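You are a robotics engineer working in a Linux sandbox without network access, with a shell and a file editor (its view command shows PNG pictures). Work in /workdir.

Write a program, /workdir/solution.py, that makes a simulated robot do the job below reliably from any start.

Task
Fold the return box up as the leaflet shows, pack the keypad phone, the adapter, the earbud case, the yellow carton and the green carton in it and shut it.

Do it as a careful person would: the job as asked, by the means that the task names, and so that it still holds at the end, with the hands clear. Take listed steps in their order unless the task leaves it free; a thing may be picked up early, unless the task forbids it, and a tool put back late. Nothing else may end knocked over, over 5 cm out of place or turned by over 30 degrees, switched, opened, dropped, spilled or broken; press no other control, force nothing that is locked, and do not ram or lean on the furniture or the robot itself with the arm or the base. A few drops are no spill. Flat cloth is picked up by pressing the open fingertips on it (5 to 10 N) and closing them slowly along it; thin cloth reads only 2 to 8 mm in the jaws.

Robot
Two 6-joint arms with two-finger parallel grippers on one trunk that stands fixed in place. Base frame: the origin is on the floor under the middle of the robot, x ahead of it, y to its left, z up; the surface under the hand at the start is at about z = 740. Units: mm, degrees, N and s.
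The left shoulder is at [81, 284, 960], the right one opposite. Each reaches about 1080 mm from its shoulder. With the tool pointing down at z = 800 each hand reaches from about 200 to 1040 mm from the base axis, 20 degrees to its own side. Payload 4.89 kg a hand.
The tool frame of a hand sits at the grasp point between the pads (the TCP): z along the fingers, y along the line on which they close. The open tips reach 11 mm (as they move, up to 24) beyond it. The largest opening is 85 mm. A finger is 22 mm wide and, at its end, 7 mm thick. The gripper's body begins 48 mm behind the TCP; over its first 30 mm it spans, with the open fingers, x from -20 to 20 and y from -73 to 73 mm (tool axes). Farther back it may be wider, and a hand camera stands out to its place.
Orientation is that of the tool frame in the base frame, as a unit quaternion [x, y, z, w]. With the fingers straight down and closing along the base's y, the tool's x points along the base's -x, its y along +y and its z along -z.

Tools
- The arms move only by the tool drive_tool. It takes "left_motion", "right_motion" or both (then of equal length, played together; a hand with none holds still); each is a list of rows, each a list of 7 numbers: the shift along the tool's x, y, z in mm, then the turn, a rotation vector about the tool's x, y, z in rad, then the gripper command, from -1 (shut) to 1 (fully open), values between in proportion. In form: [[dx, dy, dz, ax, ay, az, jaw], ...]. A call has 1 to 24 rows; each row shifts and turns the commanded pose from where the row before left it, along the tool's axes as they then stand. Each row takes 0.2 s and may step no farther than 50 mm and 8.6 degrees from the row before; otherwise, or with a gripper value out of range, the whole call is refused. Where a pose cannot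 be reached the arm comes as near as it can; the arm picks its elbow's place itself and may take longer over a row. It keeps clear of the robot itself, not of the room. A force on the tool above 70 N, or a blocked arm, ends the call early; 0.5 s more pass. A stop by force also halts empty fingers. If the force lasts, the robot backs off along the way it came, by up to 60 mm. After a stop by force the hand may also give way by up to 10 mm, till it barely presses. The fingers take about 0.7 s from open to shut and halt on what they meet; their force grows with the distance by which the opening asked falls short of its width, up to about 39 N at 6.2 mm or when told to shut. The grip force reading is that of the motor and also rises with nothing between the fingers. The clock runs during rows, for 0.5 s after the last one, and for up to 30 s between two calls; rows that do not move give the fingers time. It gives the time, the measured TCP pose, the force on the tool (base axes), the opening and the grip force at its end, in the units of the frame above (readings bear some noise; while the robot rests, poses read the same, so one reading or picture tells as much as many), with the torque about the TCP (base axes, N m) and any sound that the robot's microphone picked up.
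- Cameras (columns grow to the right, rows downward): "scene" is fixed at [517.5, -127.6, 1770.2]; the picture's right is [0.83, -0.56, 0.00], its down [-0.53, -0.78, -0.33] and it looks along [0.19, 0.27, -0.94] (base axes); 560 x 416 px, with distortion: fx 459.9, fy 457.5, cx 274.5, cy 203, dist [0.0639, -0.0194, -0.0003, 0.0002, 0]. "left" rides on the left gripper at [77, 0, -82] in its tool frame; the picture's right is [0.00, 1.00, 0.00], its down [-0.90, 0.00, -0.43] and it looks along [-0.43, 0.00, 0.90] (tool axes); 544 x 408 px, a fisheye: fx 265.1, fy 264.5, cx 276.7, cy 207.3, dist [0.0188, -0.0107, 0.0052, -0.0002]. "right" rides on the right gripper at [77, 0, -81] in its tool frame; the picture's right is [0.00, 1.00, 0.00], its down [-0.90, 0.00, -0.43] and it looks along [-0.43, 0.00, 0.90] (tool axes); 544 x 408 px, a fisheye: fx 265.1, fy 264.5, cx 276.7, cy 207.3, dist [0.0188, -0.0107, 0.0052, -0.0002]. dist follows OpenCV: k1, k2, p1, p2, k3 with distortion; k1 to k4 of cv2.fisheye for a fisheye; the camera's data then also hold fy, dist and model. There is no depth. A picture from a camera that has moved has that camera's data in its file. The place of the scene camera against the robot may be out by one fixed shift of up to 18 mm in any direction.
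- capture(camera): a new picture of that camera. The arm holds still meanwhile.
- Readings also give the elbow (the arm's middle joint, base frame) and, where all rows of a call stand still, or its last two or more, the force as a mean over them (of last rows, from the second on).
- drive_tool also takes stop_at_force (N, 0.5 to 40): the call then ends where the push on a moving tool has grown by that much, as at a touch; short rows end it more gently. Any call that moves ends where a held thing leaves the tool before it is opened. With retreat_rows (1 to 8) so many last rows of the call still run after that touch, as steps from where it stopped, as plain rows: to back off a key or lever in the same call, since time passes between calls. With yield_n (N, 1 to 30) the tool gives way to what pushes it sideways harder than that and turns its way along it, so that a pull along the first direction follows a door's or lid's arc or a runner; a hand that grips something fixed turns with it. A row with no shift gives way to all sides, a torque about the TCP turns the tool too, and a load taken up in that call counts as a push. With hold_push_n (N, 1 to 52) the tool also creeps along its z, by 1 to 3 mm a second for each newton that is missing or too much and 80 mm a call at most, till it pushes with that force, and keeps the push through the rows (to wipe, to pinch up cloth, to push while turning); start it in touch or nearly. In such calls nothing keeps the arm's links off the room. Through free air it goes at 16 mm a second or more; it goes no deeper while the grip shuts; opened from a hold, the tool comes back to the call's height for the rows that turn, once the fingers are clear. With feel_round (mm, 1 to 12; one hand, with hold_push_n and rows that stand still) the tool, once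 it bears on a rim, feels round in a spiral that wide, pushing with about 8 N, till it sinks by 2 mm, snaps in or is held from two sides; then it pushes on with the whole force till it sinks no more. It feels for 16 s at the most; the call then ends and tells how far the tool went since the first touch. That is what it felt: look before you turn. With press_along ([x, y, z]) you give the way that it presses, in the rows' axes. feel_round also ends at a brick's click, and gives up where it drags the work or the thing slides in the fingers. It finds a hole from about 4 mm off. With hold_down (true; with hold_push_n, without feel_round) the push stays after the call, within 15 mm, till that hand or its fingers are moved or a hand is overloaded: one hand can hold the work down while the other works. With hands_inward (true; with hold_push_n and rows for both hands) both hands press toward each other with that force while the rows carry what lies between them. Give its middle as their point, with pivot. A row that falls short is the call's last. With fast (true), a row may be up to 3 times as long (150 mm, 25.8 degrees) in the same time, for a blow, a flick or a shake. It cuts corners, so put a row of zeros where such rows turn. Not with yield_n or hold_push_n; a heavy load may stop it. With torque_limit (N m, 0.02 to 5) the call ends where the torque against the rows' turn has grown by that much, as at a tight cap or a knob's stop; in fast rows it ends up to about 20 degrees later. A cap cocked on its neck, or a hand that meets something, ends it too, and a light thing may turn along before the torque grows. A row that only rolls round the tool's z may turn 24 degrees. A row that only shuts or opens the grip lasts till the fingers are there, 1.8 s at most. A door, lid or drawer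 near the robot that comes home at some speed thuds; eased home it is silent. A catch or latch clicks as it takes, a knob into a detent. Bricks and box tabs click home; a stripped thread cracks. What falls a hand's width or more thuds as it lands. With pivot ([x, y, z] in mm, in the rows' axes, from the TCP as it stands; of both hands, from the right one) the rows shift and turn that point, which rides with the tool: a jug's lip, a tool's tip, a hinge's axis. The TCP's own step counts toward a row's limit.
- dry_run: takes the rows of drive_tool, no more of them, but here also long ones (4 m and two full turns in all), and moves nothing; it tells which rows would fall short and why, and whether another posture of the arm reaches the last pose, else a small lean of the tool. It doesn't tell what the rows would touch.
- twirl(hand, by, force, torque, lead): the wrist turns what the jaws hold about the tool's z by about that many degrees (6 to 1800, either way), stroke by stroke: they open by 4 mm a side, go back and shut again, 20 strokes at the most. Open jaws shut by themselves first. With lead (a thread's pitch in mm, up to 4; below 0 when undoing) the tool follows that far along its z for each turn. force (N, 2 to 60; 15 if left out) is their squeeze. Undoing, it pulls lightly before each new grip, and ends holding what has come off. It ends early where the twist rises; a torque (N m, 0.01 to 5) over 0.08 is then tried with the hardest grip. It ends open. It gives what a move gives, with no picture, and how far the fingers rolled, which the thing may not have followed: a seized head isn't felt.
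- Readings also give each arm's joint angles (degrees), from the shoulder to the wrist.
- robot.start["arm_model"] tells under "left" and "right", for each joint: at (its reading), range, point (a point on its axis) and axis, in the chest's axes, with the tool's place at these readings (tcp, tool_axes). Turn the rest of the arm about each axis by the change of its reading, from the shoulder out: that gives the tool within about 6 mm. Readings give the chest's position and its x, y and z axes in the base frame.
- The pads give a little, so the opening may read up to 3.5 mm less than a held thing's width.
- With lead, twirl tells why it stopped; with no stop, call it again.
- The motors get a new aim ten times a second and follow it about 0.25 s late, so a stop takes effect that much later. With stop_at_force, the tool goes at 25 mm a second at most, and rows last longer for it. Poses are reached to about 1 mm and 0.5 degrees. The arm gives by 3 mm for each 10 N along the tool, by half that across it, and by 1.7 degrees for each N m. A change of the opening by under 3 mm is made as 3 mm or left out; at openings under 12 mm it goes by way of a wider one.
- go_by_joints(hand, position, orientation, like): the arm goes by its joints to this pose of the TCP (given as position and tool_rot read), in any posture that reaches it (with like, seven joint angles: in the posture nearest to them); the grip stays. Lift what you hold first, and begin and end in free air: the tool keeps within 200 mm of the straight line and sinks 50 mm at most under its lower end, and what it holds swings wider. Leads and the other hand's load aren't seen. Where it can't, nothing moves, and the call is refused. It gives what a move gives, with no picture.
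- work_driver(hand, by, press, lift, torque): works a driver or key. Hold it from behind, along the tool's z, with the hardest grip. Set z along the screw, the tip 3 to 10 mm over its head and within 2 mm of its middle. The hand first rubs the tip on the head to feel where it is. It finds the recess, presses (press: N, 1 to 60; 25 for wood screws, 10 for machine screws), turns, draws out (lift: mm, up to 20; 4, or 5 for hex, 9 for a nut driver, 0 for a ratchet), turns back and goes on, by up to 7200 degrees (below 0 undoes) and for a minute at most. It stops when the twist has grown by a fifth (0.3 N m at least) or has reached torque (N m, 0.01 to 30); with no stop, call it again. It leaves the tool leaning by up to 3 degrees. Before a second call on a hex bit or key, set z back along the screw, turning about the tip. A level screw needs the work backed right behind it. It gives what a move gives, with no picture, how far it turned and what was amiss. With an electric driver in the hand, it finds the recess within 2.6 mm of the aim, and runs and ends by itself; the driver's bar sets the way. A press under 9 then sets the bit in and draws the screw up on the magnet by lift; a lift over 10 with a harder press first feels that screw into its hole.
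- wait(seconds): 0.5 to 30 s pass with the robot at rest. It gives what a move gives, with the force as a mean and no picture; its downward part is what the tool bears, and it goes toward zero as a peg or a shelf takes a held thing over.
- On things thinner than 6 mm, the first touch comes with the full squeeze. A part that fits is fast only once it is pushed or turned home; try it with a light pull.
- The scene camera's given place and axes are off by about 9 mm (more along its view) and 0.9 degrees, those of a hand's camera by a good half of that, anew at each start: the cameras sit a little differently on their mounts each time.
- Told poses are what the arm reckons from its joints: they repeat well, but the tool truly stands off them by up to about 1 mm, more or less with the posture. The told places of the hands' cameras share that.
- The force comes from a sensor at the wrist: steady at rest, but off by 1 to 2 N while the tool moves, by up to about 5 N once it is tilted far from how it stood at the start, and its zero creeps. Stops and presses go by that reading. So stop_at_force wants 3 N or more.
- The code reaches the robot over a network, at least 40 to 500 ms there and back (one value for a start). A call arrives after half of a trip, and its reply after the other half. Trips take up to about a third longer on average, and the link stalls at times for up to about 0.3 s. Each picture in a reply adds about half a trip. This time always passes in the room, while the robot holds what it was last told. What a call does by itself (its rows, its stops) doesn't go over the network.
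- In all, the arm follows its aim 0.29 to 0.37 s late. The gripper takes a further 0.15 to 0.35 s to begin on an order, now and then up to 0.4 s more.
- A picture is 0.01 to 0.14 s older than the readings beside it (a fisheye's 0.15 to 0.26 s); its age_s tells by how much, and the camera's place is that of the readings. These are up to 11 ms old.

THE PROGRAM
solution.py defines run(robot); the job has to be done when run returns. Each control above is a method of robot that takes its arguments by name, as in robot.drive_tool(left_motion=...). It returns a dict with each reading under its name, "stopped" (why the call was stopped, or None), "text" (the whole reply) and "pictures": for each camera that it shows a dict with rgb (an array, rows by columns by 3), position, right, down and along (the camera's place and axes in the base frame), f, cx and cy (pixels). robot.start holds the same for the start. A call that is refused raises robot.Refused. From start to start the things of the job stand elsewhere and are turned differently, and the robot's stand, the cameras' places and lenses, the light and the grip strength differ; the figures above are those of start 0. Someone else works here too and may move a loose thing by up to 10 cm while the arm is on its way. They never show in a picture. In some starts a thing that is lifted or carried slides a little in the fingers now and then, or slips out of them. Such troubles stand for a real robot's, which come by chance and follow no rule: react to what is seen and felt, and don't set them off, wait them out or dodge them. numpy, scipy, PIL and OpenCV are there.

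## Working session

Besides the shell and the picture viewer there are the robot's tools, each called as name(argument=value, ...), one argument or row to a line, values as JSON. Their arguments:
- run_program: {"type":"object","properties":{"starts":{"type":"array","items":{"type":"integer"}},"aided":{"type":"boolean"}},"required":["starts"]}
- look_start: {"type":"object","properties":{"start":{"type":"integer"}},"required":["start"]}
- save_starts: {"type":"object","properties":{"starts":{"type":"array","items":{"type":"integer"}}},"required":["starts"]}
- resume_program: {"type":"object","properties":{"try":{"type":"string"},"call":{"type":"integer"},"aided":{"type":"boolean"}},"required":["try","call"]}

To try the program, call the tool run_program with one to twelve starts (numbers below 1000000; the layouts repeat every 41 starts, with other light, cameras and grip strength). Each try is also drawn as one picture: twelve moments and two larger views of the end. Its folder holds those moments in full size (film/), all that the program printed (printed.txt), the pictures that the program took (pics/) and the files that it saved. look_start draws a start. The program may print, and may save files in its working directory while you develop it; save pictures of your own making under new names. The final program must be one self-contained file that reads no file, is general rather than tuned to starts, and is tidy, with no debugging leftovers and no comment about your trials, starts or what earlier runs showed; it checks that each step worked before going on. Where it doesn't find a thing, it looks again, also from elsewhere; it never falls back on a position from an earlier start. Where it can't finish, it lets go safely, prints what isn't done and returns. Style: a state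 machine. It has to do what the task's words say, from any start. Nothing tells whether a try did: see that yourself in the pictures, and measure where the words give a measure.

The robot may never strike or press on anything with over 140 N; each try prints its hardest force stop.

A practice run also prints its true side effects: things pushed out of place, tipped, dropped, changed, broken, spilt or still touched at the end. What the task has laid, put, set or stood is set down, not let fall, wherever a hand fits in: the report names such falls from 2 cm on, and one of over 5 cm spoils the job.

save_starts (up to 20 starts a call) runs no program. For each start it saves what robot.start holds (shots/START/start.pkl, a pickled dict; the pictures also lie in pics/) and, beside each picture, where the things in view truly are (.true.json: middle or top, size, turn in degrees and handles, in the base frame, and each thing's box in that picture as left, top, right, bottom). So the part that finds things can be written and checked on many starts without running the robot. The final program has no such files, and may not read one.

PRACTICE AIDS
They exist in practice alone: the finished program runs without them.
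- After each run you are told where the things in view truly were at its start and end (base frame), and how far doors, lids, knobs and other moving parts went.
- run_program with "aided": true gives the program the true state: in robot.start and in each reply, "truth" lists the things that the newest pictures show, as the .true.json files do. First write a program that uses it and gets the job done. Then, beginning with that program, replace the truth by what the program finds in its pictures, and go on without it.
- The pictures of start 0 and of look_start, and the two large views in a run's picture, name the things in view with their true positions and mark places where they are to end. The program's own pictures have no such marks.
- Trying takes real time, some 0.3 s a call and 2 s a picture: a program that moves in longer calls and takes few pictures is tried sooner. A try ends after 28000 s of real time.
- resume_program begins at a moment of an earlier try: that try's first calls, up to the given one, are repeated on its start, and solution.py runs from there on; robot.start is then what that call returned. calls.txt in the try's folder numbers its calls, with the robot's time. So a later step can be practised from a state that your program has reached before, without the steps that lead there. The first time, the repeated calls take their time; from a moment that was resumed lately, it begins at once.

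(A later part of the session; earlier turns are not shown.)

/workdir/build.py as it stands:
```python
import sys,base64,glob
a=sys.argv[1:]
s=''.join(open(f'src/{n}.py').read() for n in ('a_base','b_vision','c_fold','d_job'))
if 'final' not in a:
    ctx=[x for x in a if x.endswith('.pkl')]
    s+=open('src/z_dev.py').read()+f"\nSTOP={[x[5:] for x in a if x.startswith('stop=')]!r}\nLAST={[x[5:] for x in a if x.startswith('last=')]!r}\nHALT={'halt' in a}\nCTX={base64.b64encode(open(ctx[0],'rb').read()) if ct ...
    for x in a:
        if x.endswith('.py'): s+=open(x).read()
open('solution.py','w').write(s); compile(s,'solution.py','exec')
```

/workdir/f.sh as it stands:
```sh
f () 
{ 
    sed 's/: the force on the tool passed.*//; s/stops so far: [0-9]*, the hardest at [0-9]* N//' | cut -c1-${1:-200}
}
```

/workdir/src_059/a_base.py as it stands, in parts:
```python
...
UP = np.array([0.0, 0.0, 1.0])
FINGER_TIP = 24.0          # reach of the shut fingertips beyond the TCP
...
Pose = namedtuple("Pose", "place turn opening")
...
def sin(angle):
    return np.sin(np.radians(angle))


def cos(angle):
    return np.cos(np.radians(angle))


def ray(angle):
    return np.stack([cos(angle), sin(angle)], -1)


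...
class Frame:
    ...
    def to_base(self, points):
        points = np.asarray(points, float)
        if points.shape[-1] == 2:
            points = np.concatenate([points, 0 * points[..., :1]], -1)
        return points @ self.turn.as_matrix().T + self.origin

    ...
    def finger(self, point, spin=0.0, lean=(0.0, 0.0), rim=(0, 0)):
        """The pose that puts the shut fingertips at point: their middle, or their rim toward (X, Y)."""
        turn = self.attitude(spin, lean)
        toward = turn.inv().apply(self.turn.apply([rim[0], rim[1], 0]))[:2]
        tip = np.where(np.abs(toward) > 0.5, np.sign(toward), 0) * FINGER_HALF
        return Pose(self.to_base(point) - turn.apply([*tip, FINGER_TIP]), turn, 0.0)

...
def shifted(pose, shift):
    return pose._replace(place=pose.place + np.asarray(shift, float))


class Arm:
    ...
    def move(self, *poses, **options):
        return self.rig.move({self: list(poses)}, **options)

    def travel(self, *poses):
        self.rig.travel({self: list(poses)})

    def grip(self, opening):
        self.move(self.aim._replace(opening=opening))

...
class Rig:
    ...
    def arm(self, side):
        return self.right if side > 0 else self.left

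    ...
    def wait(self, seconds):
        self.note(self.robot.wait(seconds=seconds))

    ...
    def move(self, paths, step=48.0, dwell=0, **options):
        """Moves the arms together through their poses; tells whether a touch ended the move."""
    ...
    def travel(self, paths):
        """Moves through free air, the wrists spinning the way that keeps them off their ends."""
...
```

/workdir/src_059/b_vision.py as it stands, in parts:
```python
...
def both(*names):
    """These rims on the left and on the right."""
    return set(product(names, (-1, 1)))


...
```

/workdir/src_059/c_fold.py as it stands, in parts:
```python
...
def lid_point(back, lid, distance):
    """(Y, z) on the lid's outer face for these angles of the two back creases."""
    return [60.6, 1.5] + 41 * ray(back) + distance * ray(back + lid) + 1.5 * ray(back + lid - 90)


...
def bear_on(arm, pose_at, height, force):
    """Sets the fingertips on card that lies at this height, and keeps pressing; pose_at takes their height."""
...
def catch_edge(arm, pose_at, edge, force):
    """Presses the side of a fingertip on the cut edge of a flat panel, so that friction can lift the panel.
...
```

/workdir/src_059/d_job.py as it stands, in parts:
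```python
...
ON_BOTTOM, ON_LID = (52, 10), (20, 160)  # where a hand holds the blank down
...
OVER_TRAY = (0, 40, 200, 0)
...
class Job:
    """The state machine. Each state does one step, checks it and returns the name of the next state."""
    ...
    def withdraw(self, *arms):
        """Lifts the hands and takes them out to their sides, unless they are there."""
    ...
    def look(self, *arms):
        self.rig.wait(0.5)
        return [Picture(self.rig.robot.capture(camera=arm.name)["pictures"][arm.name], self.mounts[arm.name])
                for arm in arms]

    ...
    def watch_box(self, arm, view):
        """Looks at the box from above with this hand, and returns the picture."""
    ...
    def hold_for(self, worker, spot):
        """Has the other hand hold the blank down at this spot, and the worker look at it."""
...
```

resume_program(
  try="runs/057_start47",
  call=217,
  aided=true,
)

```text
start 47: the program ran to its end; ended at 485 s after 49 calls; force stops 0; side effects: none; picture: runs/060_start47/film.png
truly, at the start (base frame, mm): return box middle [783.0, 149.0, 741.0], turned -84.0 degrees; keypad phone middle [746.0, -213.0, 748.0], turned -74.0 degrees; return box inside top [784.0, 149.0, 743.0], turned -84.0 degrees; adapter middle [735.0, 386.0, 749.0], turned -86.0 degrees; earbud case middle [773.0, 451.0, 749.0], turned 12.0 degrees; yellow carton middle [865.0, -69.0, 749.0], turned 96.0 degrees; green carton middle [970.0, 429.0, 748.0], turned 98.0 degrees; return box right front ear middle [716.0, -1.0, 741.0], turned to 0.0 degrees (shut 90.0, open 0.0); return box inner wall middle [655.0, 135.0, 741.0], turned to -0.0 degrees (shut 90.0, open 0.0); return box left front ear middle [685.0, 281.0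, 741.0], turned to 0.0 degrees (shut 90.0, open 0.0); return box wall top middle [678.0, 138.0, 741.0], turned to -0.0 degrees (shut 90.0, open 0.0); return box right side middle [798.0, 8.0, 741.0], turned to 0.0 degrees (shut 90.0, open 0.0); return box front wall middle [702.0, 140.0, 741.0], turned to -0.0 degrees (shut 90.0, open 0.0); return box left side middle [767.0, 290.0, 741.0], turned to 0.0 degrees (shut 90.0, open 0.0); return box right back ear middle [878.0, 17.0, 741.0], turned to 0.0 degrees (shut 90.0, open 0.0)
truly, at the end (base frame, mm): return box middle [711.0, 0.0, 742.0], turned -92.0 degrees; keypad phone middle [749.0, -260.0, 748.0], turned -74.0 degrees; return box inside top [712.0, 0.0, 743.0], turned -92.0 degrees; adapter middle [735.0, 386.0, 749.0], turned -86.0 degrees; earbud case middle [773.0, 451.0, 749.0], turned 12.0 degrees; yellow carton middle [869.0, -248.0, 749.0], turned 96.0 degrees; green carton middle [919.0, 497.0, 748.0], turned 93.0 degrees; return box front wall middle [650.0, 1.0, 762.0], turned to 89.3 degrees (shut 90.0, open 0.0); return box left front ear middle [656.0, 97.0, 762.0], turned to 89.5 degrees (shut 90.0, open 0.0); return box wall top middle [653.0, 1.0, 783.0], turned to 82.8 degrees (shut 90.0, open 0.0); return box inner wall middle [657.0, 1.0, 763.0], turned to 96.1 degrees (shut 90.0, open 0.0); return box left side middle [715.0, 121.0, 762.0], turned to 90.8 degrees (shut 90.0, open 0.0); return box right front ear middle [650.0, -94.0, 762.0], turned to 89.5 degrees (shut 90.0, open 0.0); return box left back ear middle [773.0, 96.0, 762.0], turned to 86.0 degrees (shut 90.0, open 0.0); return box right back ear middle [766.0, -100.0, 762.0], turned to 86.8 degrees (shut 90.0, open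 0.0); return box right side middle [707.0, -122.0, 762.0], turned to 90.4 degrees (shut 90.0, open 0.0)
truly, parts that move: return box right front ear turns from 90 (shut) to 0 (open) degrees: 0 at the start, -77.2 to 156.9 on the way, 89.5 at the end; return box inner wall turns from 90 (shut) to 0 (open) degrees: -0 at the start, -0 to 108.8 on the way, 96.1 at the end; return box left front ear turns from 90 (shut) to 0 (open) degrees: 0 at the start, -77.7 to 155.5 on the way, 89.5 at the end; return box wall top turns from 90 (shut) to 0 (open) degrees: -0 at the start, -0.3 to 98.9 on the way, 82.8 at the end; return box right side turns from 90 (shut) to 0 (open) degrees: 0 at the start, 0 to 160.4 on the way, 90.4 at the end; return box front wall turns from 90 (shut) to 0 (open) degrees: -0 at the start, -0 to 93.6 on the way, 89.3 at the end; return box left side turns from 90 (shut) to 0 (open) degrees: 0 at the start, 0 to 160.4 on the way, 90.8 at the end; return box right back ear turns from 90 (shut) to 0 (open) degrees: 0 at the start, -77.2 to 157.1 on the way, 86.8 at the end
```

```bash
cd /workdir && . ./f.sh; cat runs/060_start47/log.txt | f 150
```

```text
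=== flap after call 217 [0] box [701.3 -1.2 740.0 -90.6]
218 [393] lift  l[-53.1 8.4 86.0] F[-0.1 -0.0 -0.2] w0  RFE=90
219 [395] withdraw  l[-53.4 8.2 185.4] F[0.1 0.1 -0.5] w0  RS=90
220 [397] withdraw  l[-380.1 -144.6 238.7] F[-0.2 0.6 -0.3] w0  
221 [399] watch_box  r[1.7 40.3 224.1] F[-1.0 0.1 1.7] w0  
223 [399] look right0 
224 [402] hold_front_wall  r[110.4 60.5 224.6] F[-0.9 0.1 1.1] w0  
225 [405] bear_on  l[-51.1 -75.5 110.1] F[1.1 -1.8 -1.8] w0  
226 [406] bear_on  l[-50.0 -76.4 81.2] F[0.8 -1.6 -1.5] w0  
227 [408] bear_on  l[-50.3 -76.3 60.6] F[0.5 -2.0 -2.3] w0 stopped in row  box[-1.0 1.8]-0.4
228 [410] hold_down  l[-50.1 -78.3 56.9] F[1.7 -8.6 24.6] w0  FW=91 box[-1.0 1.8]-0.4
229 [412] catch_edge  r[21.9 258.8 97.9] F[-0.7 -0.8 1.4] w0   box[-1.0 1.8]-0.4
230 [414] catch_edge  r[22.0 259.5 47.1] F[-0.9 -0.5 1.1] w0   box[-1.0 1.8]-0.4
231 [416] feel_table  r[21.9 260.1 25.0] F[0.0 -0.7 3.0] w0 stopped in row  box[-1.0 1.8]-0.4
232 [418] catch_edge  r[22.1 255.1 24.9] F[-0.8 0.9 3.6] w0   box[-1.0 1.8]-0.4
233 [419] catch_edge  r[22.7 254.1 25.1] F[-1.0 12.9 2.4] w0   box[0.0 1.8]-0.4
234 [420] raise_lid  r[23.4 253.0 37.9] F[-0.4 14.2 1.4] w0  L=3 box[0.0 1.8]-0.4
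235 [421] raise_lid  r[23.2 250.0 60.6] F[-0.4 7.5 1.8] w0  L=7 LF=2 box[0.0 1.8]-0.4
236 [422] raise_lid  r[23.1 242.0 90.0] F[0.8 6.9 1.8] w0  L=12 box[0.0 1.8]-0.4
237 [423] raise_lid  r[22.3 227.2 119.9] F[-0.3 4.9 2.4] w0  L=20 box[0.0 1.8]-0.4
238 [426] raise_lid  r[21.7 198.7 152.5] F[-0.7 0.2 1.0] w0  FW=89 L=7 box[-1.1 10.8]-1.4
239 [427] raise_lid  r[22.0 150.1 178.2] F[-0.6 -0.3 1.0] w0   box[-1.1 10.8]-1.4
240 [428] raise_lid  r[22.3 96.8 178.0] F[-1.5 0.3 0.7] w0   box[-1.1 10.8]-1.4
241 [429] raise_lid  r[22.5 69.8 164.1] F[-0.6 -0.1 1.3] w0   box[-1.1 10.8]-1.4
242 [430] raise_lid  r[22.9 38.6 149.9] F[-1.2 -0.1 1.7] w0   box[-1.1 10.8]-1.4
243 [431] raise_lid  r[22.3 16.0 132.3] F[-0.7 0.3 1.5] w0   box[-1.1 10.8]-1.4
244 [432] raise_lid  r[21.9 6.1 121.2] F[-0.8 0.1 0.3] w0   box[-1.1 10.8]-1.4
245 [434] raise_lid  r[21.9 6.1 121.2] F[-1.0 -0.0 0.4] w0   box[-1.1 10.8]-1.4
246 [436] raise_lid  r[21.9 201.4 145.0] F[-1.2 -0.7 1.2] w0   box[-1.1 10.8]-1.4
247 [437] raise_lid  r[22.2 202.4 224.9] F[-0.7 0.5 0.7] w0   box[-1.1 10.8]-1.4
248 [437] look   box[-1.1 10.8]-1.4
249 [437] look right1  box[-1.1 10.8]-1.4
250 [442] fold_wing  r[205.4 153.7 134.3] F[-1.0 -0.1 0.5] w50   box[-1.1 10.8]-1.4
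251 [443] fold_wing  r[156.6 135.2 104.9] F[-0.7 -0.1 0.0] w50   box[-1.1 10.8]-1.4
252 [445] grip  r[156.7 134.9 104.7] F[-0.6 -0.0 0.6] w0   box[-1.1 10.8]-1.4
253 [447] fold_wing  r[147.9 113.3 118.3] F[-1.1 -0.3 0.4] w0   box[-1.1 10.8]-1.4
     torque [-7.0 -3.0 -3.0]
254 [450] fold_wing  r[116.6 100.3 124.9] F[-2.1 -1.0 1.5] w0   box[-1.1 10.8]-1.4
     torque [-22.0 -7.0 -6.0]
255 [452] fold_wing  r[97.5 105.7 122.9] F[-0.7 -0.5 2.0] w0   box[-1.1 10.8]-1.4
     torque [2.0 0.0 4.0]
256 [453] fold_wing  r[91.9 108.6 120.6] F[-1.9 -0.7 2.1] w0   box[-1.1 10.8]-1.4
     torque [-9.0 -4.0 1.0]
257 [454] fold_wing  r[87.1 112.4 118.1] F[-0.6 -0.9 0.9] w0   box[-1.1 10.8]-1.4
     torque [0.0 -9.0 9.0]
258 [455] fold_wing  r[83.6 116.7 116.0] F[-0.5 -0.0 2.5] w0   box[-1.1 10.8]-1.4
     torque [15.0 1.0 0.0]
259 [456] fold_wing  r[81.7 119.7 114.5] F[-1.8 0.4 1.8] w0   box[-1.1 10.8]-1.4
     torque [-2.0 6.0 -5.0]
260 [456] fold_wing   box[-1.1 10.8]-1.4
261 [470] fold_wing  r[122.0 100.6 126.2] F[-1.5 -0.3 1.4] w0   box[-1.1 10.8]-1.4
     torque [-17.0 4.0 -6.0]
262 [472] grip  r[121.9 100.7 126.0] F[-1.3 -0.5 1.2] w20   box[-1.1 10.8]-1.4
263 [473] fold_wing  r[127.5 75.3 179.0] F[-1.3 -1.5 0.8] w20   box[-1.1 10.8]-1.4
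264 [473] look   box[-1.1 10.8]-1.4
265 [473] look right2  box[-1.1 10.8]-1.4
266 [473] flap   box[-1.1 10.8]-1.4
END 472.7 FW=89 IW=96 L=7 LBE=86 LF=2 LFE=90 LS=91 RBE=87 RFE=90 RS=90 WT=83
```

View /workdir/runs/060_start47/film.png

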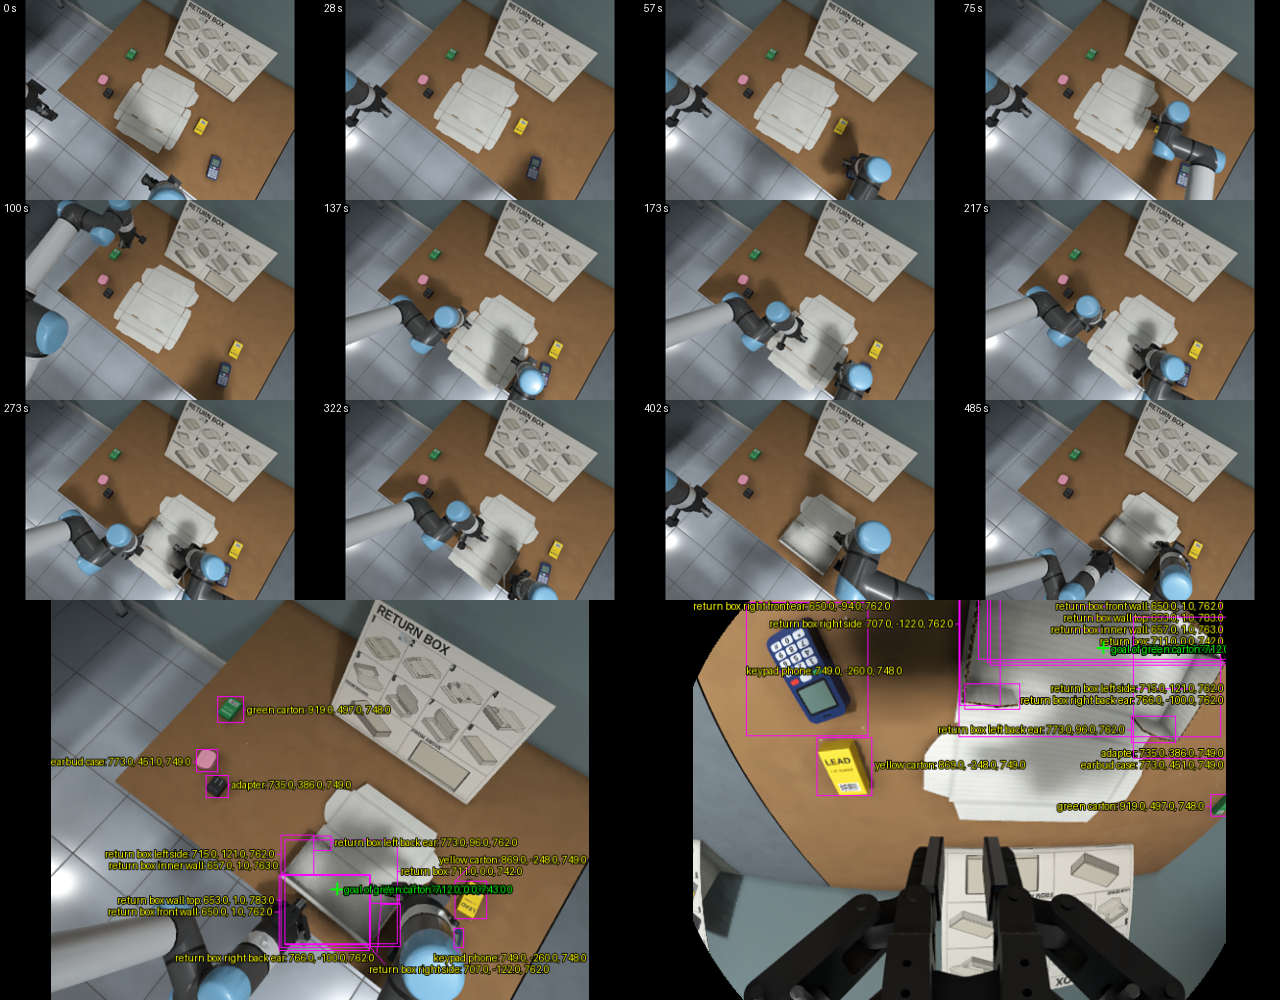

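```bash
cd /workdir && cat > x6.py <<'E'

def lid_place(back, lid):
    return np.array([0, *([60.6, 1.5] + 41 * ray(back))]), Rotation.from_rotvec([back + lid, 0, 0], degrees=True)

def hold_front_wall(arm, box):
    bear_on(arm, lambda z: box.finger((50 * arm.side, -52, z), 0, (0, -42), (0, 1)), 50, 20)

def raise_lid(arm, box):
    def pose_at(y, z, lean=-10):
        return box.finger((40 * arm.side, y, z), 0, (22 * arm.side, lean), (arm.side, -1))
    def at_edge(back, lid, flap, drop):
        y, z = lid_point(back, lid, 111) + 33.4 * ray(back + lid + flap)
        return pose_at(y, floor + z - drop, np.interp(back, [0, 25], [-10, 0]))
    reach, floor, felt = catch_edge(arm, pose_at, 246, 8)
    arm.move(pose_at(reach, floor + 2), pose_at(reach - .3, floor + 6), pose_at(reach - .8, floor + 12))
    for st in ((1, 10, 15, 1), (6, 16, 15, 1), (14, 20, 12, 1), (25, 25, 10, 3), (38, 28, 8, 10), (52, 28, 0, 25)):
        arm.move(at_edge(*st))
    for back, lid, d in ((68, 18, 100), (80, 10, 85), (89, 2, 80)):
        arm.move(pose_at(*lid_point(back, lid, d), 0))
    arm.move(arm.aim, dwell=10)
    arm.move(*[pose_at(*lid_point(back, lid, d), 0) for back, lid, d in ((75, 5, 90), (60, 5, 115), (45, 3, 135), (35, 0, 140))])
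    arm.move(shifted(arm.aim, UP * 80))

def wing_pose(arm, box, angle, opening, back_off=0, rest=(42, 0)):
    origin, slope = lid_place(*rest)
    fold = slope * Rotation.from_rotvec([0, -angle * arm.side, 0], degrees=True)
    behind = np.array([arm.side * sin(55), cos(55), 0])
    camera = np.array([arm.side * cos(55), -sin(55), 0])
    turn = box.turn * fold * Rotation.from_matrix(np.column_stack([camera, np.cross(-behind, camera), -behind]))
    tips = origin + slope.apply([117.1 * arm.side, 0, 0]) + fold.apply([20 * arm.side, 74, 0] + back_off * behind)
    return Pose(box.to_base(tips) - turn.apply(UP * FINGER_TIP), turn, opening)

def fold_wing(arm, box):
    P = lambda a, o, b=0: wing_pose(arm, box, a, o, b, (np.interp(a, [85, 130], [42, 68]), 0))
    arm.travel(shifted(P(20, 50, 60), UP * 60), P(20, 50, 60))
    arm.move(P(20, 50))
    arm.grip(0)
    for rng in ((30, 40), (50, 60, 70, 80, 90), (100, 110, 120), (130,), (140,), (148,), (155,)):
        arm.move(*[P(a, 0) for a in rng])
    arm.rig.wait(10)
    arm.move(*[P(a, 0) for a in range(145, 84, -10)])
    arm.grip(20)
    arm.move(P(85, 20, 60))

def flap(self):
    self.hold_for(self.right, ON_BOTTOM)
    raise_lid(self.right, self.box)
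    self.rims -= both("flat back wall", "wing", "flap")
    self.hold_front_wall()
    fold_wing(self.right, self.box)
    self.look(self.right)
    self.rig.wait(10)
    raise SystemExit
Job.flap = flap
E
python build.py runs/057_start47/ctx_217.pkl halt x6.py
```

```text
(no output)
```

resume_program(
  try="runs/057_start47",
  call=217,
  aided=true,
)

```text
start 47: the program ran to its end; ended at 418 s after 21 calls; force stops 0; side effects: return box is still touched; picture: runs/061_start47/film.png
truly, at the start (base frame, mm): return box middle [783.0, 149.0, 741.0], turned -84.0 degrees; keypad phone middle [746.0, -213.0, 748.0], turned -74.0 degrees; return box inside top [784.0, 149.0, 743.0], turned -84.0 degrees; adapter middle [735.0, 386.0, 749.0], turned -86.0 degrees; earbud case middle [773.0, 451.0, 749.0], turned 12.0 degrees; yellow carton middle [865.0, -69.0, 749.0], turned 96.0 degrees; green carton middle [970.0, 429.0, 748.0], turned 98.0 degrees; return box right front ear middle [716.0, -1.0, 741.0], turned to 0.0 degrees (shut 90.0, open 0.0); return box inner wall middle [655.0, 135.0, 741.0], turned to -0.0 degrees (shut 90.0, open 0.0); return box left front ear middle [685.0, 281.0, 741.0], turned to 0.0 degrees (shut 90.0, open 0.0); return box wall top middle [678.0, 138.0, 741.0], turned to -0.0 degrees (shut 90.0, open 0.0); return box right side middle [798.0, 8.0, 741.0], turned to 0.0 degrees (shut 90.0, open 0.0); return box front wall middle [702.0, 140.0, 741.0], turned to -0.0 degrees (shut 90.0, open 0.0); return box left side middle [767.0, 290.0, 741.0], turned to 0.0 degrees (shut 90.0, open 0.0); return box right back ear middle [878.0, 17.0, 741.0], turned to 0.0 degrees (shut 90.0, open 0.0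)
truly, at the end (base frame, mm): return box middle [701.0, -1.0, 741.0], turned -91.0 degrees; keypad phone middle [749.0, -260.0, 748.0], turned -74.0 degrees; return box inside top [703.0, -1.0, 743.0], turned -91.0 degrees; adapter middle [735.0, 386.0, 749.0], turned -86.0 degrees; earbud case middle [773.0, 451.0, 749.0], turned 12.0 degrees; yellow carton middle [869.0, -248.0, 749.0], turned 96.0 degrees; green carton middle [919.0, 497.0, 748.0], turned 93.0 degrees; return box left back ear middle [761.0, 96.0, 761.0], turned to 86.1 degrees (shut 90.0, open 0.0); return box left side middle [703.0, 120.0, 762.0], turned to 90.8 degrees (shut 90.0, open 0.0); return box inner wall middle [647.0, 0.0, 763.0], turned to 96.3 degrees (shut 90.0, open 0.0); return box wall top middle [643.0, 0.0, 783.0], turned to 82.6 degrees (shut 90.0, open 0.0); return box front wall middle [640.0, 0.0, 762.0], turned to 89.3 degrees (shut 90.0, open 0.0); return box back wall middle [782.0, -2.0, 743.0], turned to 5.5 degrees (shut 90.0, open 0.0); return box lid flap middle [876.0, -4.0, 849.0], turned to -0.3 degrees (shut 90.0, open 0.0); return box lid middle [834.0, -3.0, 791.0], turned to 49.3 degrees (shut 90.0, open 0.0); return box left lid wing middle [838.0, 129.0, 793.0], turned to 0.0 degrees (shut 90.0, open 0.0)
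truly, parts that move: return box right front ear turns from 90 (shut) to 0 (open) degrees: 0 at the start, 0 to 0 on the way, 0 at the end; return box inner wall turns from 90 (shut) to 0 (open) degrees: -0 at the start, -0 to 96.4 on the way, 96.3 at the end; return box left front ear turns from 90 (shut) to 0 (open) degrees: 0 at the start, 0 to 0 on the way, 0 at the end; return box wall top turns from 90 (shut) to 0 (open) degrees: -0 at the start, -0 to 82.6 on the way, 82.6 at the end; return box right side turns from 90 (shut) to 0 (open) degrees: 0 at the start, 0 to 0 on the way, 0 at the end; return box front wall turns from 90 (shut) to 0 (open) degrees: -0 at the start, -0 to 89.3 on the way, 89.3 at the end; return box left side turns from 90 (shut) to 0 (open) degrees: 0 at the start, 0 to 90.8 on the way, 90.8 at the end; return box right back ear turns from 90 (shut) to 0 (open) degrees: 0 at the start, 0 to 86.9 on the way, 86.9 at the end
```

```bash
cd /workdir && . ./f.sh; cat runs/061_start47/log.txt | f 150
```

```text
=== flap after call 217 [0] box [701.3 -1.2 740.0 -90.6]
218 [393] watch_box  r[81.1 10.5 203.7] F[0.1 0.4 1.0] w0  
220 [393] look right0 
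221 [397] catch_edge  r[43.4 259.8 96.0] F[-2.0 -0.0 0.9] w0  
222 [398] catch_edge  r[42.9 260.2 48.5] F[-1.3 -0.7 1.1] w0  
223 [400] feel_table  r[43.3 259.8 25.0] F[-1.2 0.5 1.2] w0 stopped in row 
224 [401] catch_edge  r[43.5 254.6 25.3] F[-0.8 1.6 3.9] w0  
225 [402] catch_edge  r[43.5 253.1 25.2] F[-2.3 11.7 2.9] w0  
226 [404] raise_lid  r[44.1 251.9 37.2] F[-1.3 13.2 1.6] w0  BW=2 L=2
227 [404] raise_lid  r[44.1 248.7 59.8] F[1.3 3.9 1.3] w0  BW=6 L=6 LF=2
228 [405] raise_lid  r[43.9 240.5 89.4] F[0.9 6.5 1.5] w0  BW=11 L=12
229 [406] raise_lid  r[43.7 226.4 119.7] F[1.1 5.2 2.1] w0  BW=18 L=16
230 [407] raise_lid  r[43.1 198.3 151.9] F[-1.9 3.6 2.0] w0  BW=20 L=31
231 [408] raise_lid  r[42.3 159.6 171.7] F[-0.9 1.2 0.7] w0  BW=18 L=52
232 [409] raise_lid  r[42.7 123.0 174.9] F[-0.3 2.0 1.7] w0  BW=12 L=74
233 [410] raise_lid  r[42.4 95.0 163.5] F[-0.8 1.2 1.0] w0  BW=14 L=84
234 [411] raise_lid  r[42.5 80.5 151.5] F[-0.6 1.7 1.4] w0  L=92
235 [412] raise_lid  r[42.9 75.4 151.0] F[-1.8 8.6 7.4] w0  L=94 LF=-6
236 [415] raise_lid  r[43.2 75.2 150.9] F[-1.3 7.9 7.2] w0  
237 [417] raise_lid  r[42.8 220.2 128.7] F[-1.2 -0.1 0.2] w0  BW=6 L=49 LF=0
238 [418] raise_lid  r[43.2 219.5 197.9] F[-0.2 0.1 0.4] w0 right hand out of reach, approached as far as the arm can: row 2 (row 2: joint 3 at its en
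!!! a pose is out of reach
END 417.9 BW=6 FW=89 IW=96 L=49 LBE=86 LF=0 LS=91 RBE=87 WT=83
```

```bash
cd /workdir && cat > x6.py <<'E'

def lid_place(back, lid):
    return np.array([0, *([60.6, 1.5] + 41 * ray(back))]), Rotation.from_rotvec([back + lid, 0, 0], degrees=True)

def hold_front_wall(arm, box):
    bear_on(arm, lambda z: box.finger((50 * arm.side, -52, z), 0, (0, -42), (0, 1)), 50, 20)

def raise_lid(arm, box):
    def pose_at(y, z, lean=-10):
        return box.finger((40 * arm.side, y, z), 0, (22 * arm.side, lean), (arm.side, -1))
    def at_edge(back, lid, flap, drop):
        y, z = lid_point(back, lid, 111) + 33.4 * ray(back + lid + flap)
        return pose_at(y, floor + z - drop, np.interp(back + lid, [0, 50], [-10, 0]))
    reach, floor, felt = catch_edge(arm, pose_at, 246, 8)
    arm.move(pose_at(reach, floor + 2), pose_at(reach - .3, floor + 6), pose_at(reach - .8, floor + 12))
    for st in ((1, 10, 15, 1), (6, 16, 15, 1), (14, 20, 12, 1), (18, 32, 10, 2), (18, 48, 8, 6), (16, 64, 0, 14), (14, 78, 0, 20)):
        arm.move(at_edge(*st))
    arm.move(*[at_edge(*st) for st in ((12, 60, 0, 14), (8, 42, 0, 6), (5, 32, 0, -8))])
    arm.move(shifted(arm.aim, box.turn.apply([0, -30, 70])))

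def wing_pose(arm, box, back, lid, angle, opening, back_off=0):
    origin, slope = lid_place(back, lid)
    fold = slope * Rotation.from_rotvec([0, -angle * arm.side, 0], degrees=True)
    behind = np.array([arm.side * sin(55), cos(55), 0])
    camera = np.array([arm.side * cos(55), -sin(55), 0])
    turn = box.turn * fold * Rotation.from_matrix(np.column_stack([camera, np.cross(-behind, camera), -behind]))
    tips = origin + slope.apply([117.1 * arm.side, 0, 0]) + fold.apply([20 * arm.side, 74, 0] + back_off * behind)
    return Pose(box.to_base(tips) - turn.apply(UP * FINGER_TIP), turn, opening)

def fold_wing(arm, box, rest, first, hold):
    P = lambda *a: wing_pose(arm, box, *a)
    arm.travel(shifted(P(*rest, 20, 50, 60), UP * 60), P(*rest, 20, 50, 60))
    arm.move(P(*rest, 20, 50))
    arm.grip(0)
    if first:
        for t in np.linspace(0, 1, 5)[1:]:
            arm.move(P(*(np.array(rest) * (1 - t) + t * np.array([90, 0])), 20, 0))
        arm.move(arm.aim, dwell=10)
        arm.move(P(80, 0, 20, 0), P(68, 0, 20, 0))
    else:
        arm.move(P(55, 10, 20, 0), P(68, 0, 20, 0))
    for rng in ((30, 40), (50, 60, 70, 80, 90), (100, 110, 120), (130,), (140,), (148,), (155,)):
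        arm.move(*[P(68, 0, a, 0) for a in rng])
    arm.rig.wait(hold)
    arm.move(*[P(68, 0, a, 0) for a in range(145, 84, -10)], P(55, 10, 85, 0), P(42, 18, 85, 0))
    arm.grip(20)
    arm.move(P(42, 18, 85, 20, 60))

def flap(self):
    self.hold_for(self.right, ON_BOTTOM)
    raise_lid(self.right, self.box)
    self.rims -= both("flat back wall", "wing", "flap")
    self.hold_front_wall()
    fold_wing(self.right, self.box, (5, 38), True, 10)
    self.look(self.right)
    self.withdraw(self.right); self.withdraw(self.left)
    self.watch_box(self.left, OVER_TRAY)
    self.left.travel(self.box.finger((-110, 60, 200)))
    hold_front_wall(self.right, self.box)
    fold_wing(self.left, self.box, (42, 18), False, 2)
    self.look(self.left)
    self.rig.wait(10)
    raise SystemExit
Job.flap = flap
E
python build.py runs/057_start47/ctx_217.pkl halt x6.py
```

```text
(no output)
```

resume_program(
  try="runs/057_start47",
  call=217,
  aided=true,
)

```text
start 47: the program ran to its end; ended at 536 s after 82 calls; force stops 0; side effects: return box front is still touched; return box roll is still touched; picture: runs/062_start47/film.png
truly, at the start (base frame, mm): return box middle [783.0, 149.0, 741.0], turned -84.0 degrees; keypad phone middle [746.0, -213.0, 748.0], turned -74.0 degrees; return box inside top [784.0, 149.0, 743.0], turned -84.0 degrees; adapter middle [735.0, 386.0, 749.0], turned -86.0 degrees; earbud case middle [773.0, 451.0, 749.0], turned 12.0 degrees; yellow carton middle [865.0, -69.0, 749.0], turned 96.0 degrees; green carton middle [970.0, 429.0, 748.0], turned 98.0 degrees; return box right front ear middle [716.0, -1.0, 741.0], turned to 0.0 degrees (shut 90.0, open 0.0); return box inner wall middle [655.0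, 135.0, 741.0], turned to -0.0 degrees (shut 90.0, open 0.0); return box left front ear middle [685.0, 281.0, 741.0], turned to 0.0 degrees (shut 90.0, open 0.0); return box wall top middle [678.0, 138.0, 741.0], turned to -0.0 degrees (shut 90.0, open 0.0); return box right side middle [798.0, 8.0, 741.0], turned to 0.0 degrees (shut 90.0, open 0.0); return box front wall middle [702.0, 140.0, 741.0], turned to -0.0 degrees (shut 90.0, open 0.0); return box left side middle [767.0, 290.0, 741.0], turned to 0.0 degrees (shut 90.0, open 0.0); return box right back ear middle [878.0, 17.0, 741.0], turned to 0.0 degrees (shut 90.0, open 0.0)
truly, at the end (base frame, mm): return box middle [713.0, -1.0, 741.0], turned -92.0 degrees; keypad phone middle [749.0, -260.0, 748.0], turned -74.0 degrees; return box inside top [715.0, -1.0, 743.0], turned -92.0 degrees; adapter middle [735.0, 386.0, 749.0], turned -86.0 degrees; earbud case middle [773.0, 451.0, 749.0], turned 12.0 degrees; yellow carton middle [869.0, -248.0, 749.0], turned 96.0 degrees; green carton middle [919.0, 497.0, 748.0], turned 93.0 degrees; return box wall top middle [656.0, 1.0, 783.0], turned to 83.1 degrees (shut 90.0, open 0.0); return box front wall middle [653.0, 1.0, 762.0], turned to 90.6 degrees (shut 90.0, open 0.0); return box inner wall middle [660.0, 1.0, 763.0], turned to 95.8 degrees (shut 90.0, open 0.0); return box left lid wing middle [833.0, 115.0, 821.0], turned to 81.4 degrees (shut 90.0, open 0.0); return box right side middle [709.0, -122.0, 762.0], turned to 90.3 degrees (shut 90.0, open 0.0); return box left front ear middle [659.0, 97.0, 762.0], turned to 90.9 degrees (shut 90.0, open 0.0); return box right back ear middle [768.0, -101.0, 762.0], turned to 87.0 degrees (shut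 90.0, open 0.0); return box left back ear middle [775.0, 95.0, 762.0], turned to 86.2 degrees (shut 90.0, open 0.0); return box lid flap middle [883.0, -6.0, 867.0], turned to -7.5 degrees (shut 90.0, open 0.0)
truly, parts that move: return box right front ear turns from 90 (shut) to 0 (open) degrees: 0 at the start, 0 to 91 on the way, 91 at the end; return box inner wall turns from 90 (shut) to 0 (open) degrees: -0 at the start, -0 to 96.4 on the way, 95.8 at the end; return box left front ear turns from 90 (shut) to 0 (open) degrees: 0 at the start, 0 to 90.9 on the way, 90.9 at the end; return box wall top turns from 90 (shut) to 0 (open) degrees: -0 at the start, -0 to 83.1 on the way, 83.1 at the end; return box right side turns from 90 (shut) to 0 (open) degrees: 0 at the start, 0 to 90.4 on the way, 90.3 at the end; return box front wall turns from 90 (shut) to 0 (open) degrees: -0 at the start, -0 to 90.7 on the way, 90.6 at the end; return box left side turns from 90 (shut) to 0 (open) degrees: 0 at the start, 0 to 90.8 on the way, 90.8 at the end; return box right back ear turns from 90 (shut) to 0 (open) degrees: 0 at the start, 0 to 88.5 on the way, 87 at the end
```

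```bash
cd /workdir && . ./f.sh; cat runs/062_start47/log.txt | f 150 | tail -n +8 | grep -v 'withdraw\|bear_on'
```

```text
225 [402] catch_edge  r[43.5 253.1 25.2] F[-2.3 11.7 2.9] w0  
226 [404] raise_lid  r[44.1 251.9 37.2] F[-1.3 13.2 1.6] w0  BW=2 L=2
227 [404] raise_lid  r[44.2 249.3 59.4] F[0.4 5.5 1.0] w0  BW=6 L=6 LF=2
228 [405] raise_lid  r[43.7 241.3 89.5] F[0.0 6.6 1.4] w0  BW=12 L=12
229 [406] raise_lid  r[43.6 227.0 119.3] F[1.3 4.7 0.7] w0  BW=18 L=17
230 [407] raise_lid  r[43.0 200.6 148.3] F[-1.0 3.6 2.1] w0  L=34
231 [408] raise_lid  r[42.3 166.4 164.1] F[-0.6 2.6 2.9] w0  BW=10 L=57
232 [409] raise_lid  r[42.5 138.0 166.5] F[-0.4 2.8 5.9] w0  BW=2 L=78
233 [410] raise_lid  r[42.2 108.0 158.2] F[-0.2 1.1 0.4] w0  BW=12 L=80
234 [412] raise_lid  r[42.7 227.3 123.1] F[-1.3 -0.1 0.6] w0  BW=4 L=36
235 [413] raise_lid  r[42.9 197.2 192.4] F[-0.6 0.1 0.5] w0  
236 [414] lift  l[-52.4 8.6 85.3] F[-0.1 0.4 -0.4] w0  
239 [419] watch_box  r[0.1 41.3 222.1] F[-0.3 1.2 0.8] w0  
241 [419] look right1 
242 [423] hold_front_wall  r[109.7 58.3 225.8] F[-1.3 1.1 1.1] w0   box[-1.9 1.2]-0.2
246 [430] hold_down  l[-49.2 -77.4 58.4] F[-0.6 -9.8 19.4] w0  FW=91 box[-1.9 1.2]-0.2
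247 [434] fold_wing  r[200.3 170.1 110.7] F[-0.8 -0.2 0.3] w50   box[-0.9 2.2]-0.2
248 [435] fold_wing  r[153.9 156.2 75.3] F[-0.8 -0.0 0.6] w50   box[-0.9 2.2]-0.2
249 [437] grip  r[155.1 157.1 75.0] F[1.5 1.1 0.4] w3 g30  L=38 RLW=19 box[-0.9 2.2]-0.2
250 [438] fold_wing  r[154.9 138.2 99.1] F[0.1 4.0 -2.1] w3 g30  L=41 RLW=21 box[-0.9 2.2]-0.2 tilt3
251 [439] fold_wing  r[156.3 113.5 119.3] F[2.8 7.4 -1.9] w4 g30  L=44 box[-0.9 2.2]-1.2 tilt6
252 [440] fold_wing  r[156.9 82.2 129.9] F[3.8 5.9 -0.2] w4 g30  L=32 box[0.1 2.2]-1.2 tilt4
253 [442] fold_wing  r[157.1 49.3 130.8] F[5.1 5.0 -0.1] w4 g30  BW=73 LBE=89 box[0.1 2.2]-2.2 tilt2
254 [444] fold_wing  r[157.2 48.9 130.6] F[5.0 4.5 0.1] w4 g30   box[0.1 2.2]-2.2 tilt2
255 [446] fold_wing  r[156.2 97.6 125.8] F[3.1 2.2 -1.0] w3 g30  L=10 box[-0.9 3.2]-1.2 tilt1
256 [448] fold_wing  r[148.9 86.5 131.2] F[3.1 2.3 -1.4] w3 g30  RLW=40 box[-0.9 4.2]-1.2 tilt1
257 [451] fold_wing  r[118.4 73.5 136.5] F[0.5 2.4 0.6] w3 g30  RLW=88 box[-0.9 4.2]-1.2 tilt2
258 [453] fold_wing  r[98.1 78.3 134.5] F[1.5 1.4 0.9] w3 g30  L=12 RLW=117 box[-0.9 4.2]-1.2 tilt2
259 [454] fold_wing  r[92.3 82.0 133.4] F[2.1 1.9 -0.2] w4 g30  RLW=127 box[-0.9 5.2]-1.2 tilt2
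260 [455] fold_wing  r[87.3 86.1 131.2] F[0.8 2.2 0.6] w4 g30  BW=58 RLW=137 box[-0.9 5.2]-1.2 tilt1
261 [456] fold_wing  r[84.4 91.4 129.7] F[3.8 2.7 0.9] w4 g30  LF=-11 RLW=143 box[-0.9 4.2]-1.2 tilt1
262 [457] fold_wing  r[83.3 95.7 129.0] F[10.4 2.1 1.3] w4 g30  BW=53 L=15 LF=-19 RLW=145 box[0.1 2.2]-2.2 tilt2
263 [457] fold_wing   box[-0.9 3.2]-3.2 tilt2
264 [473] fold_wing  r[121.2 101.0 126.6] F[-1.8 -1.0 1.8] w3 g30  FW=89 L=22 LF=-7 RLW=82 box[-5.0 8.1]-3.2 tilt1
265 [474] grip  r[121.2 100.9 126.7] F[-1.8 -1.2 1.5] w20   box[-5.0 9.1]-3.2
266 [475] fold_wing  r[125.7 75.5 179.5] F[-1.9 -0.5 1.0] w20  BW=36 LBE=86 box[-5.0 9.1]-3.2
267 [475] look   box[-5.0 9.1]-3.2
268 [475] look right2 RFE=90 box[-5.0 9.1]-3.2
271 [481] lift  l[-49.6 -75.7 104.8] F[1.3 -1.4 -2.6] w0   box[-5.0 9.1]-3.2
274 [487] watch_box  l[-0.8 40.8 222.5] F[-0.2 0.4 0.0] w0   box[-5.0 9.1]-3.2
275 [487] look   box[-5.0 9.1]-3.2
276 [487] look left3  box[-5.0 9.1]-3.2
277 [490] flap  l[-110.5 59.7 224.3] F[-0.2 0.9 0.0] w0   box[-2.2 0.8]-0.5
281 [497] hold_down  r[49.2 -77.4 58.6] F[-2.2 -6.0 18.4] w0  FW=91 box[-2.2 0.8]0.5
282 [500] fold_wing  l[-201.5 125.1 150.6] F[1.2 0.8 -0.1] w50   box[-2.2 0.8]0.5
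283 [501] fold_wing  l[-154.8 122.1 111.7] F[1.3 0.7 0.1] w50   box[-2.2 0.8]0.5
284 [503] grip  l[-155.4 123.3 112.5] F[-0.1 4.5 0.3] w3 g30  L=20 LLW=20 box[-3.2 1.8]0.5
285 [504] fold_wing  l[-156.3 96.7 125.9] F[-1.3 5.5 -2.3] w3 g30  LBE=88 box[-3.2 0.8]0.5
286 [506] fold_wing  l[-150.2 86.3 130.9] F[-3.9 4.7 -2.0] w3 g30  LLW=40 box[-3.2 1.8]1.5 tilt1
287 [508] fold_wing  l[-120.1 73.5 136.5] F[-5.5 3.5 -2.1] w3 g29  L=6 LLW=90 box[-2.3 2.8]0.5
288 [510] fold_wing  l[-100.1 78.6 134.1] F[-5.3 4.4 -1.7] w4 g30  LLW=120 box[-1.4 3.9]-0.5
289 [511] fold_wing  l[-94.7 81.9 133.2] F[-5.2 4.9 -2.2] w4 g30  LLW=129 box[-1.4 3.9]-0.5
290 [513] fold_wing  l[-89.8 86.5 131.9] F[-5.3 5.4 -1.0] w4 g30  LLW=139 box[-1.4 4.9]-0.5
291 [514] fold_wing  l[-87.4 92.4 131.5] F[-10.4 5.3 1.3] w4 g31  L=12 LF=-17 LLW=142 box[-1.4 3.9]0.5 tilt1
292 [514] fold_wing  l[-89.1 91.7 131.4] F[-18.1 7.1 5.6] w6 g32  LLW=140 box[-1.1 -1.1]2.5 tilt2
293 [514] fold_wing  L=18 box[0.8 1.0]2.5 tilt2
294 [521] fold_wing  l[-121.9 101.1 126.0] F[-1.3 0.7 -0.1] w3 g30  LF=-8 LLW=84 box[1.6 4.1]1.5
295 [523] grip  l[-121.2 100.1 125.5] F[0.3 -0.9 -1.3] w20  LBE=86 LLW=81 box[1.6 4.1]1.5
296 [524] fold_wing  l[-125.8 74.8 180.0] F[0.8 -0.9 -1.7] w20   box[1.6 4.1]1.5
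297 [524] look   box[1.6 5.1]1.5
298 [524] look left4 LFE=91 box[1.6 5.1]1.5
299 [524] flap   box[1.6 5.1]1.5
END 523.8 BW=36 FW=91 IW=96 L=18 LBE=86 LF=-8 LFE=91 LLW=81 LS=91 RBE=87 RFE=90 RLW=82 RS=90 WT=83
```

```bash
cd /workdir; ls; wc -l src/*; cat x6.py
```

```text
build.py
col.py
crops.py
drop.py
drop_t.py
e1.py
e2.py
ed.py
f.sh
geo.py
ib.py
last.sh
lib0.py
mont.py
mv.py
o41.py
ob.pkl
ob.py
old_survey.py
pics
prim.py
rs.py
runs
shots
show.py
solution.py
src
src_053
src_056
src_059
st.py
start0
sum.sh
t1.py
tab.py
v
vi.py
vis0.py
vk.py
vm.py
vt.py
vt2.py
vt3.py
vt4.py
vt5.py
x6.py
  272 src/a_base.py
  354 src/b_vision.py
  331 src/c_fold.py
  659 src/d_job.py
   78 src/z_dev.py
 1694 total

def lid_place(back, lid):
    return np.array([0, *([60.6, 1.5] + 41 * ray(back))]), Rotation.from_rotvec([back + lid, 0, 0], degrees=True)

def hold_front_wall(arm, box):
    bear_on(arm, lambda z: box.finger((50 * arm.side, -52, z), 0, (0, -42), (0, 1)), 50, 20)

def raise_lid(arm, box):
    def pose_at(y, z, lean=-10):
        return box.finger((40 * arm.side, y, z), 0, (22 * arm.side, lean), (arm.side, -1))
    def at_edge(back, lid, flap, drop):
        y, z = lid_point(back, lid, 111) + 33.4 * ray(back + lid + flap)
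        return pose_at(y, floor + z - drop, np.interp(back + lid, [0, 50], [-10, 0]))
    reach, floor, felt = catch_edge(arm, pose_at, 246, 8)
    arm.move(pose_at(reach, floor + 2), pose_at(reach - .3, floor + 6), pose_at(reach - .8, floor + 12))
    for st in ((1, 10, 15, 1), (6, 16, 15, 1), (14, 20, 12, 1), (18, 32, 10, 2), (18, 48, 8, 6), (16, 64, 0, 14), (14, 78, 0, 20)):
        arm.move(at_edge(*st))
    arm.move(*[at_edge(*st) for st in ((12, 60, 0, 14), (8, 42, 0, 6), (5, 32, 0, -8))])
    arm.move(shifted(arm.aim, box.turn.apply([0, -30, 70])))

def wing_pose(arm, box, back, lid, angle, opening, back_off=0):
    origin, slope = lid_place(back, lid)
    fold = slope * Rotation.from_rotvec([0, -angle * arm.side, 0], degrees=True)
    behind = np.array([arm.side * sin(55), cos(55), 0])
    camera = np.array([arm.side * cos(55), -sin(55), 0])
    turn = box.turn * fold * Rotation.from_matrix(np.column_stack([camera, np.cross(-behind, camera), -behind]))
    tips = origin + slope.apply([117.1 * arm.side, 0, 0]) + fold.apply([20 * arm.side, 74, 0] + back_off * behind)
    return Pose(box.to_base(tips) - turn.apply(UP * FINGER_TIP), turn, opening)

def fold_wing(arm, box, rest, first, hold):
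    P = lambda *a: wing_pose(arm, box, *a)
    arm.travel(shifted(P(*rest, 20, 50, 60), UP * 60), P(*rest, 20, 50, 60))
    arm.move(P(*rest, 20, 50))
    arm.grip(0)
    if first:
        for t in np.linspace(0, 1, 5)[1:]:
            arm.move(P(*(np.array(rest) * (1 - t) + t * np.array([90, 0])), 20, 0))
        arm.move(arm.aim, dwell=10)
        arm.move(P(80, 0, 20, 0), P(68, 0, 20, 0))
    else:
        arm.move(P(55, 10, 20, 0), P(68, 0, 20, 0))
    for rng in ((30, 40), (50, 60, 70, 80, 90), (100, 110, 120), (130,), (140,), (148,), (155,)):
        arm.move(*[P(68, 0, a, 0) for a in rng])
    arm.rig.wait(hold)
    arm.move(*[P(68, 0, a, 0) for a in range(145, 84, -10)], P(55, 10, 85, 0), P(42, 18, 85, 0))
    arm.grip(20)
    arm.move(P(42, 18, 85, 20, 60))

def flap(self):
    self.hold_for(self.right, ON_BOTTOM)
    raise_lid(self.right, self.box)
    self.rims -= both("flat back wall", "wing", "flap")
    self.hold_front_wall()
    fold_wing(self.right, self.box, (5, 38), True, 10)
    self.look(self.right)
    self.withdraw(self.right); self.withdraw(self.left)
    self.watch_box(self.left, OVER_TRAY)
    self.left.travel(self.box.finger((-110, 60, 200)))
    hold_front_wall(self.right, self.box)
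    fold_wing(self.left, self.box, (42, 18), False, 2)
    self.look(self.left)
    self.rig.wait(10)
    raise SystemExit
Job.flap = flap
```

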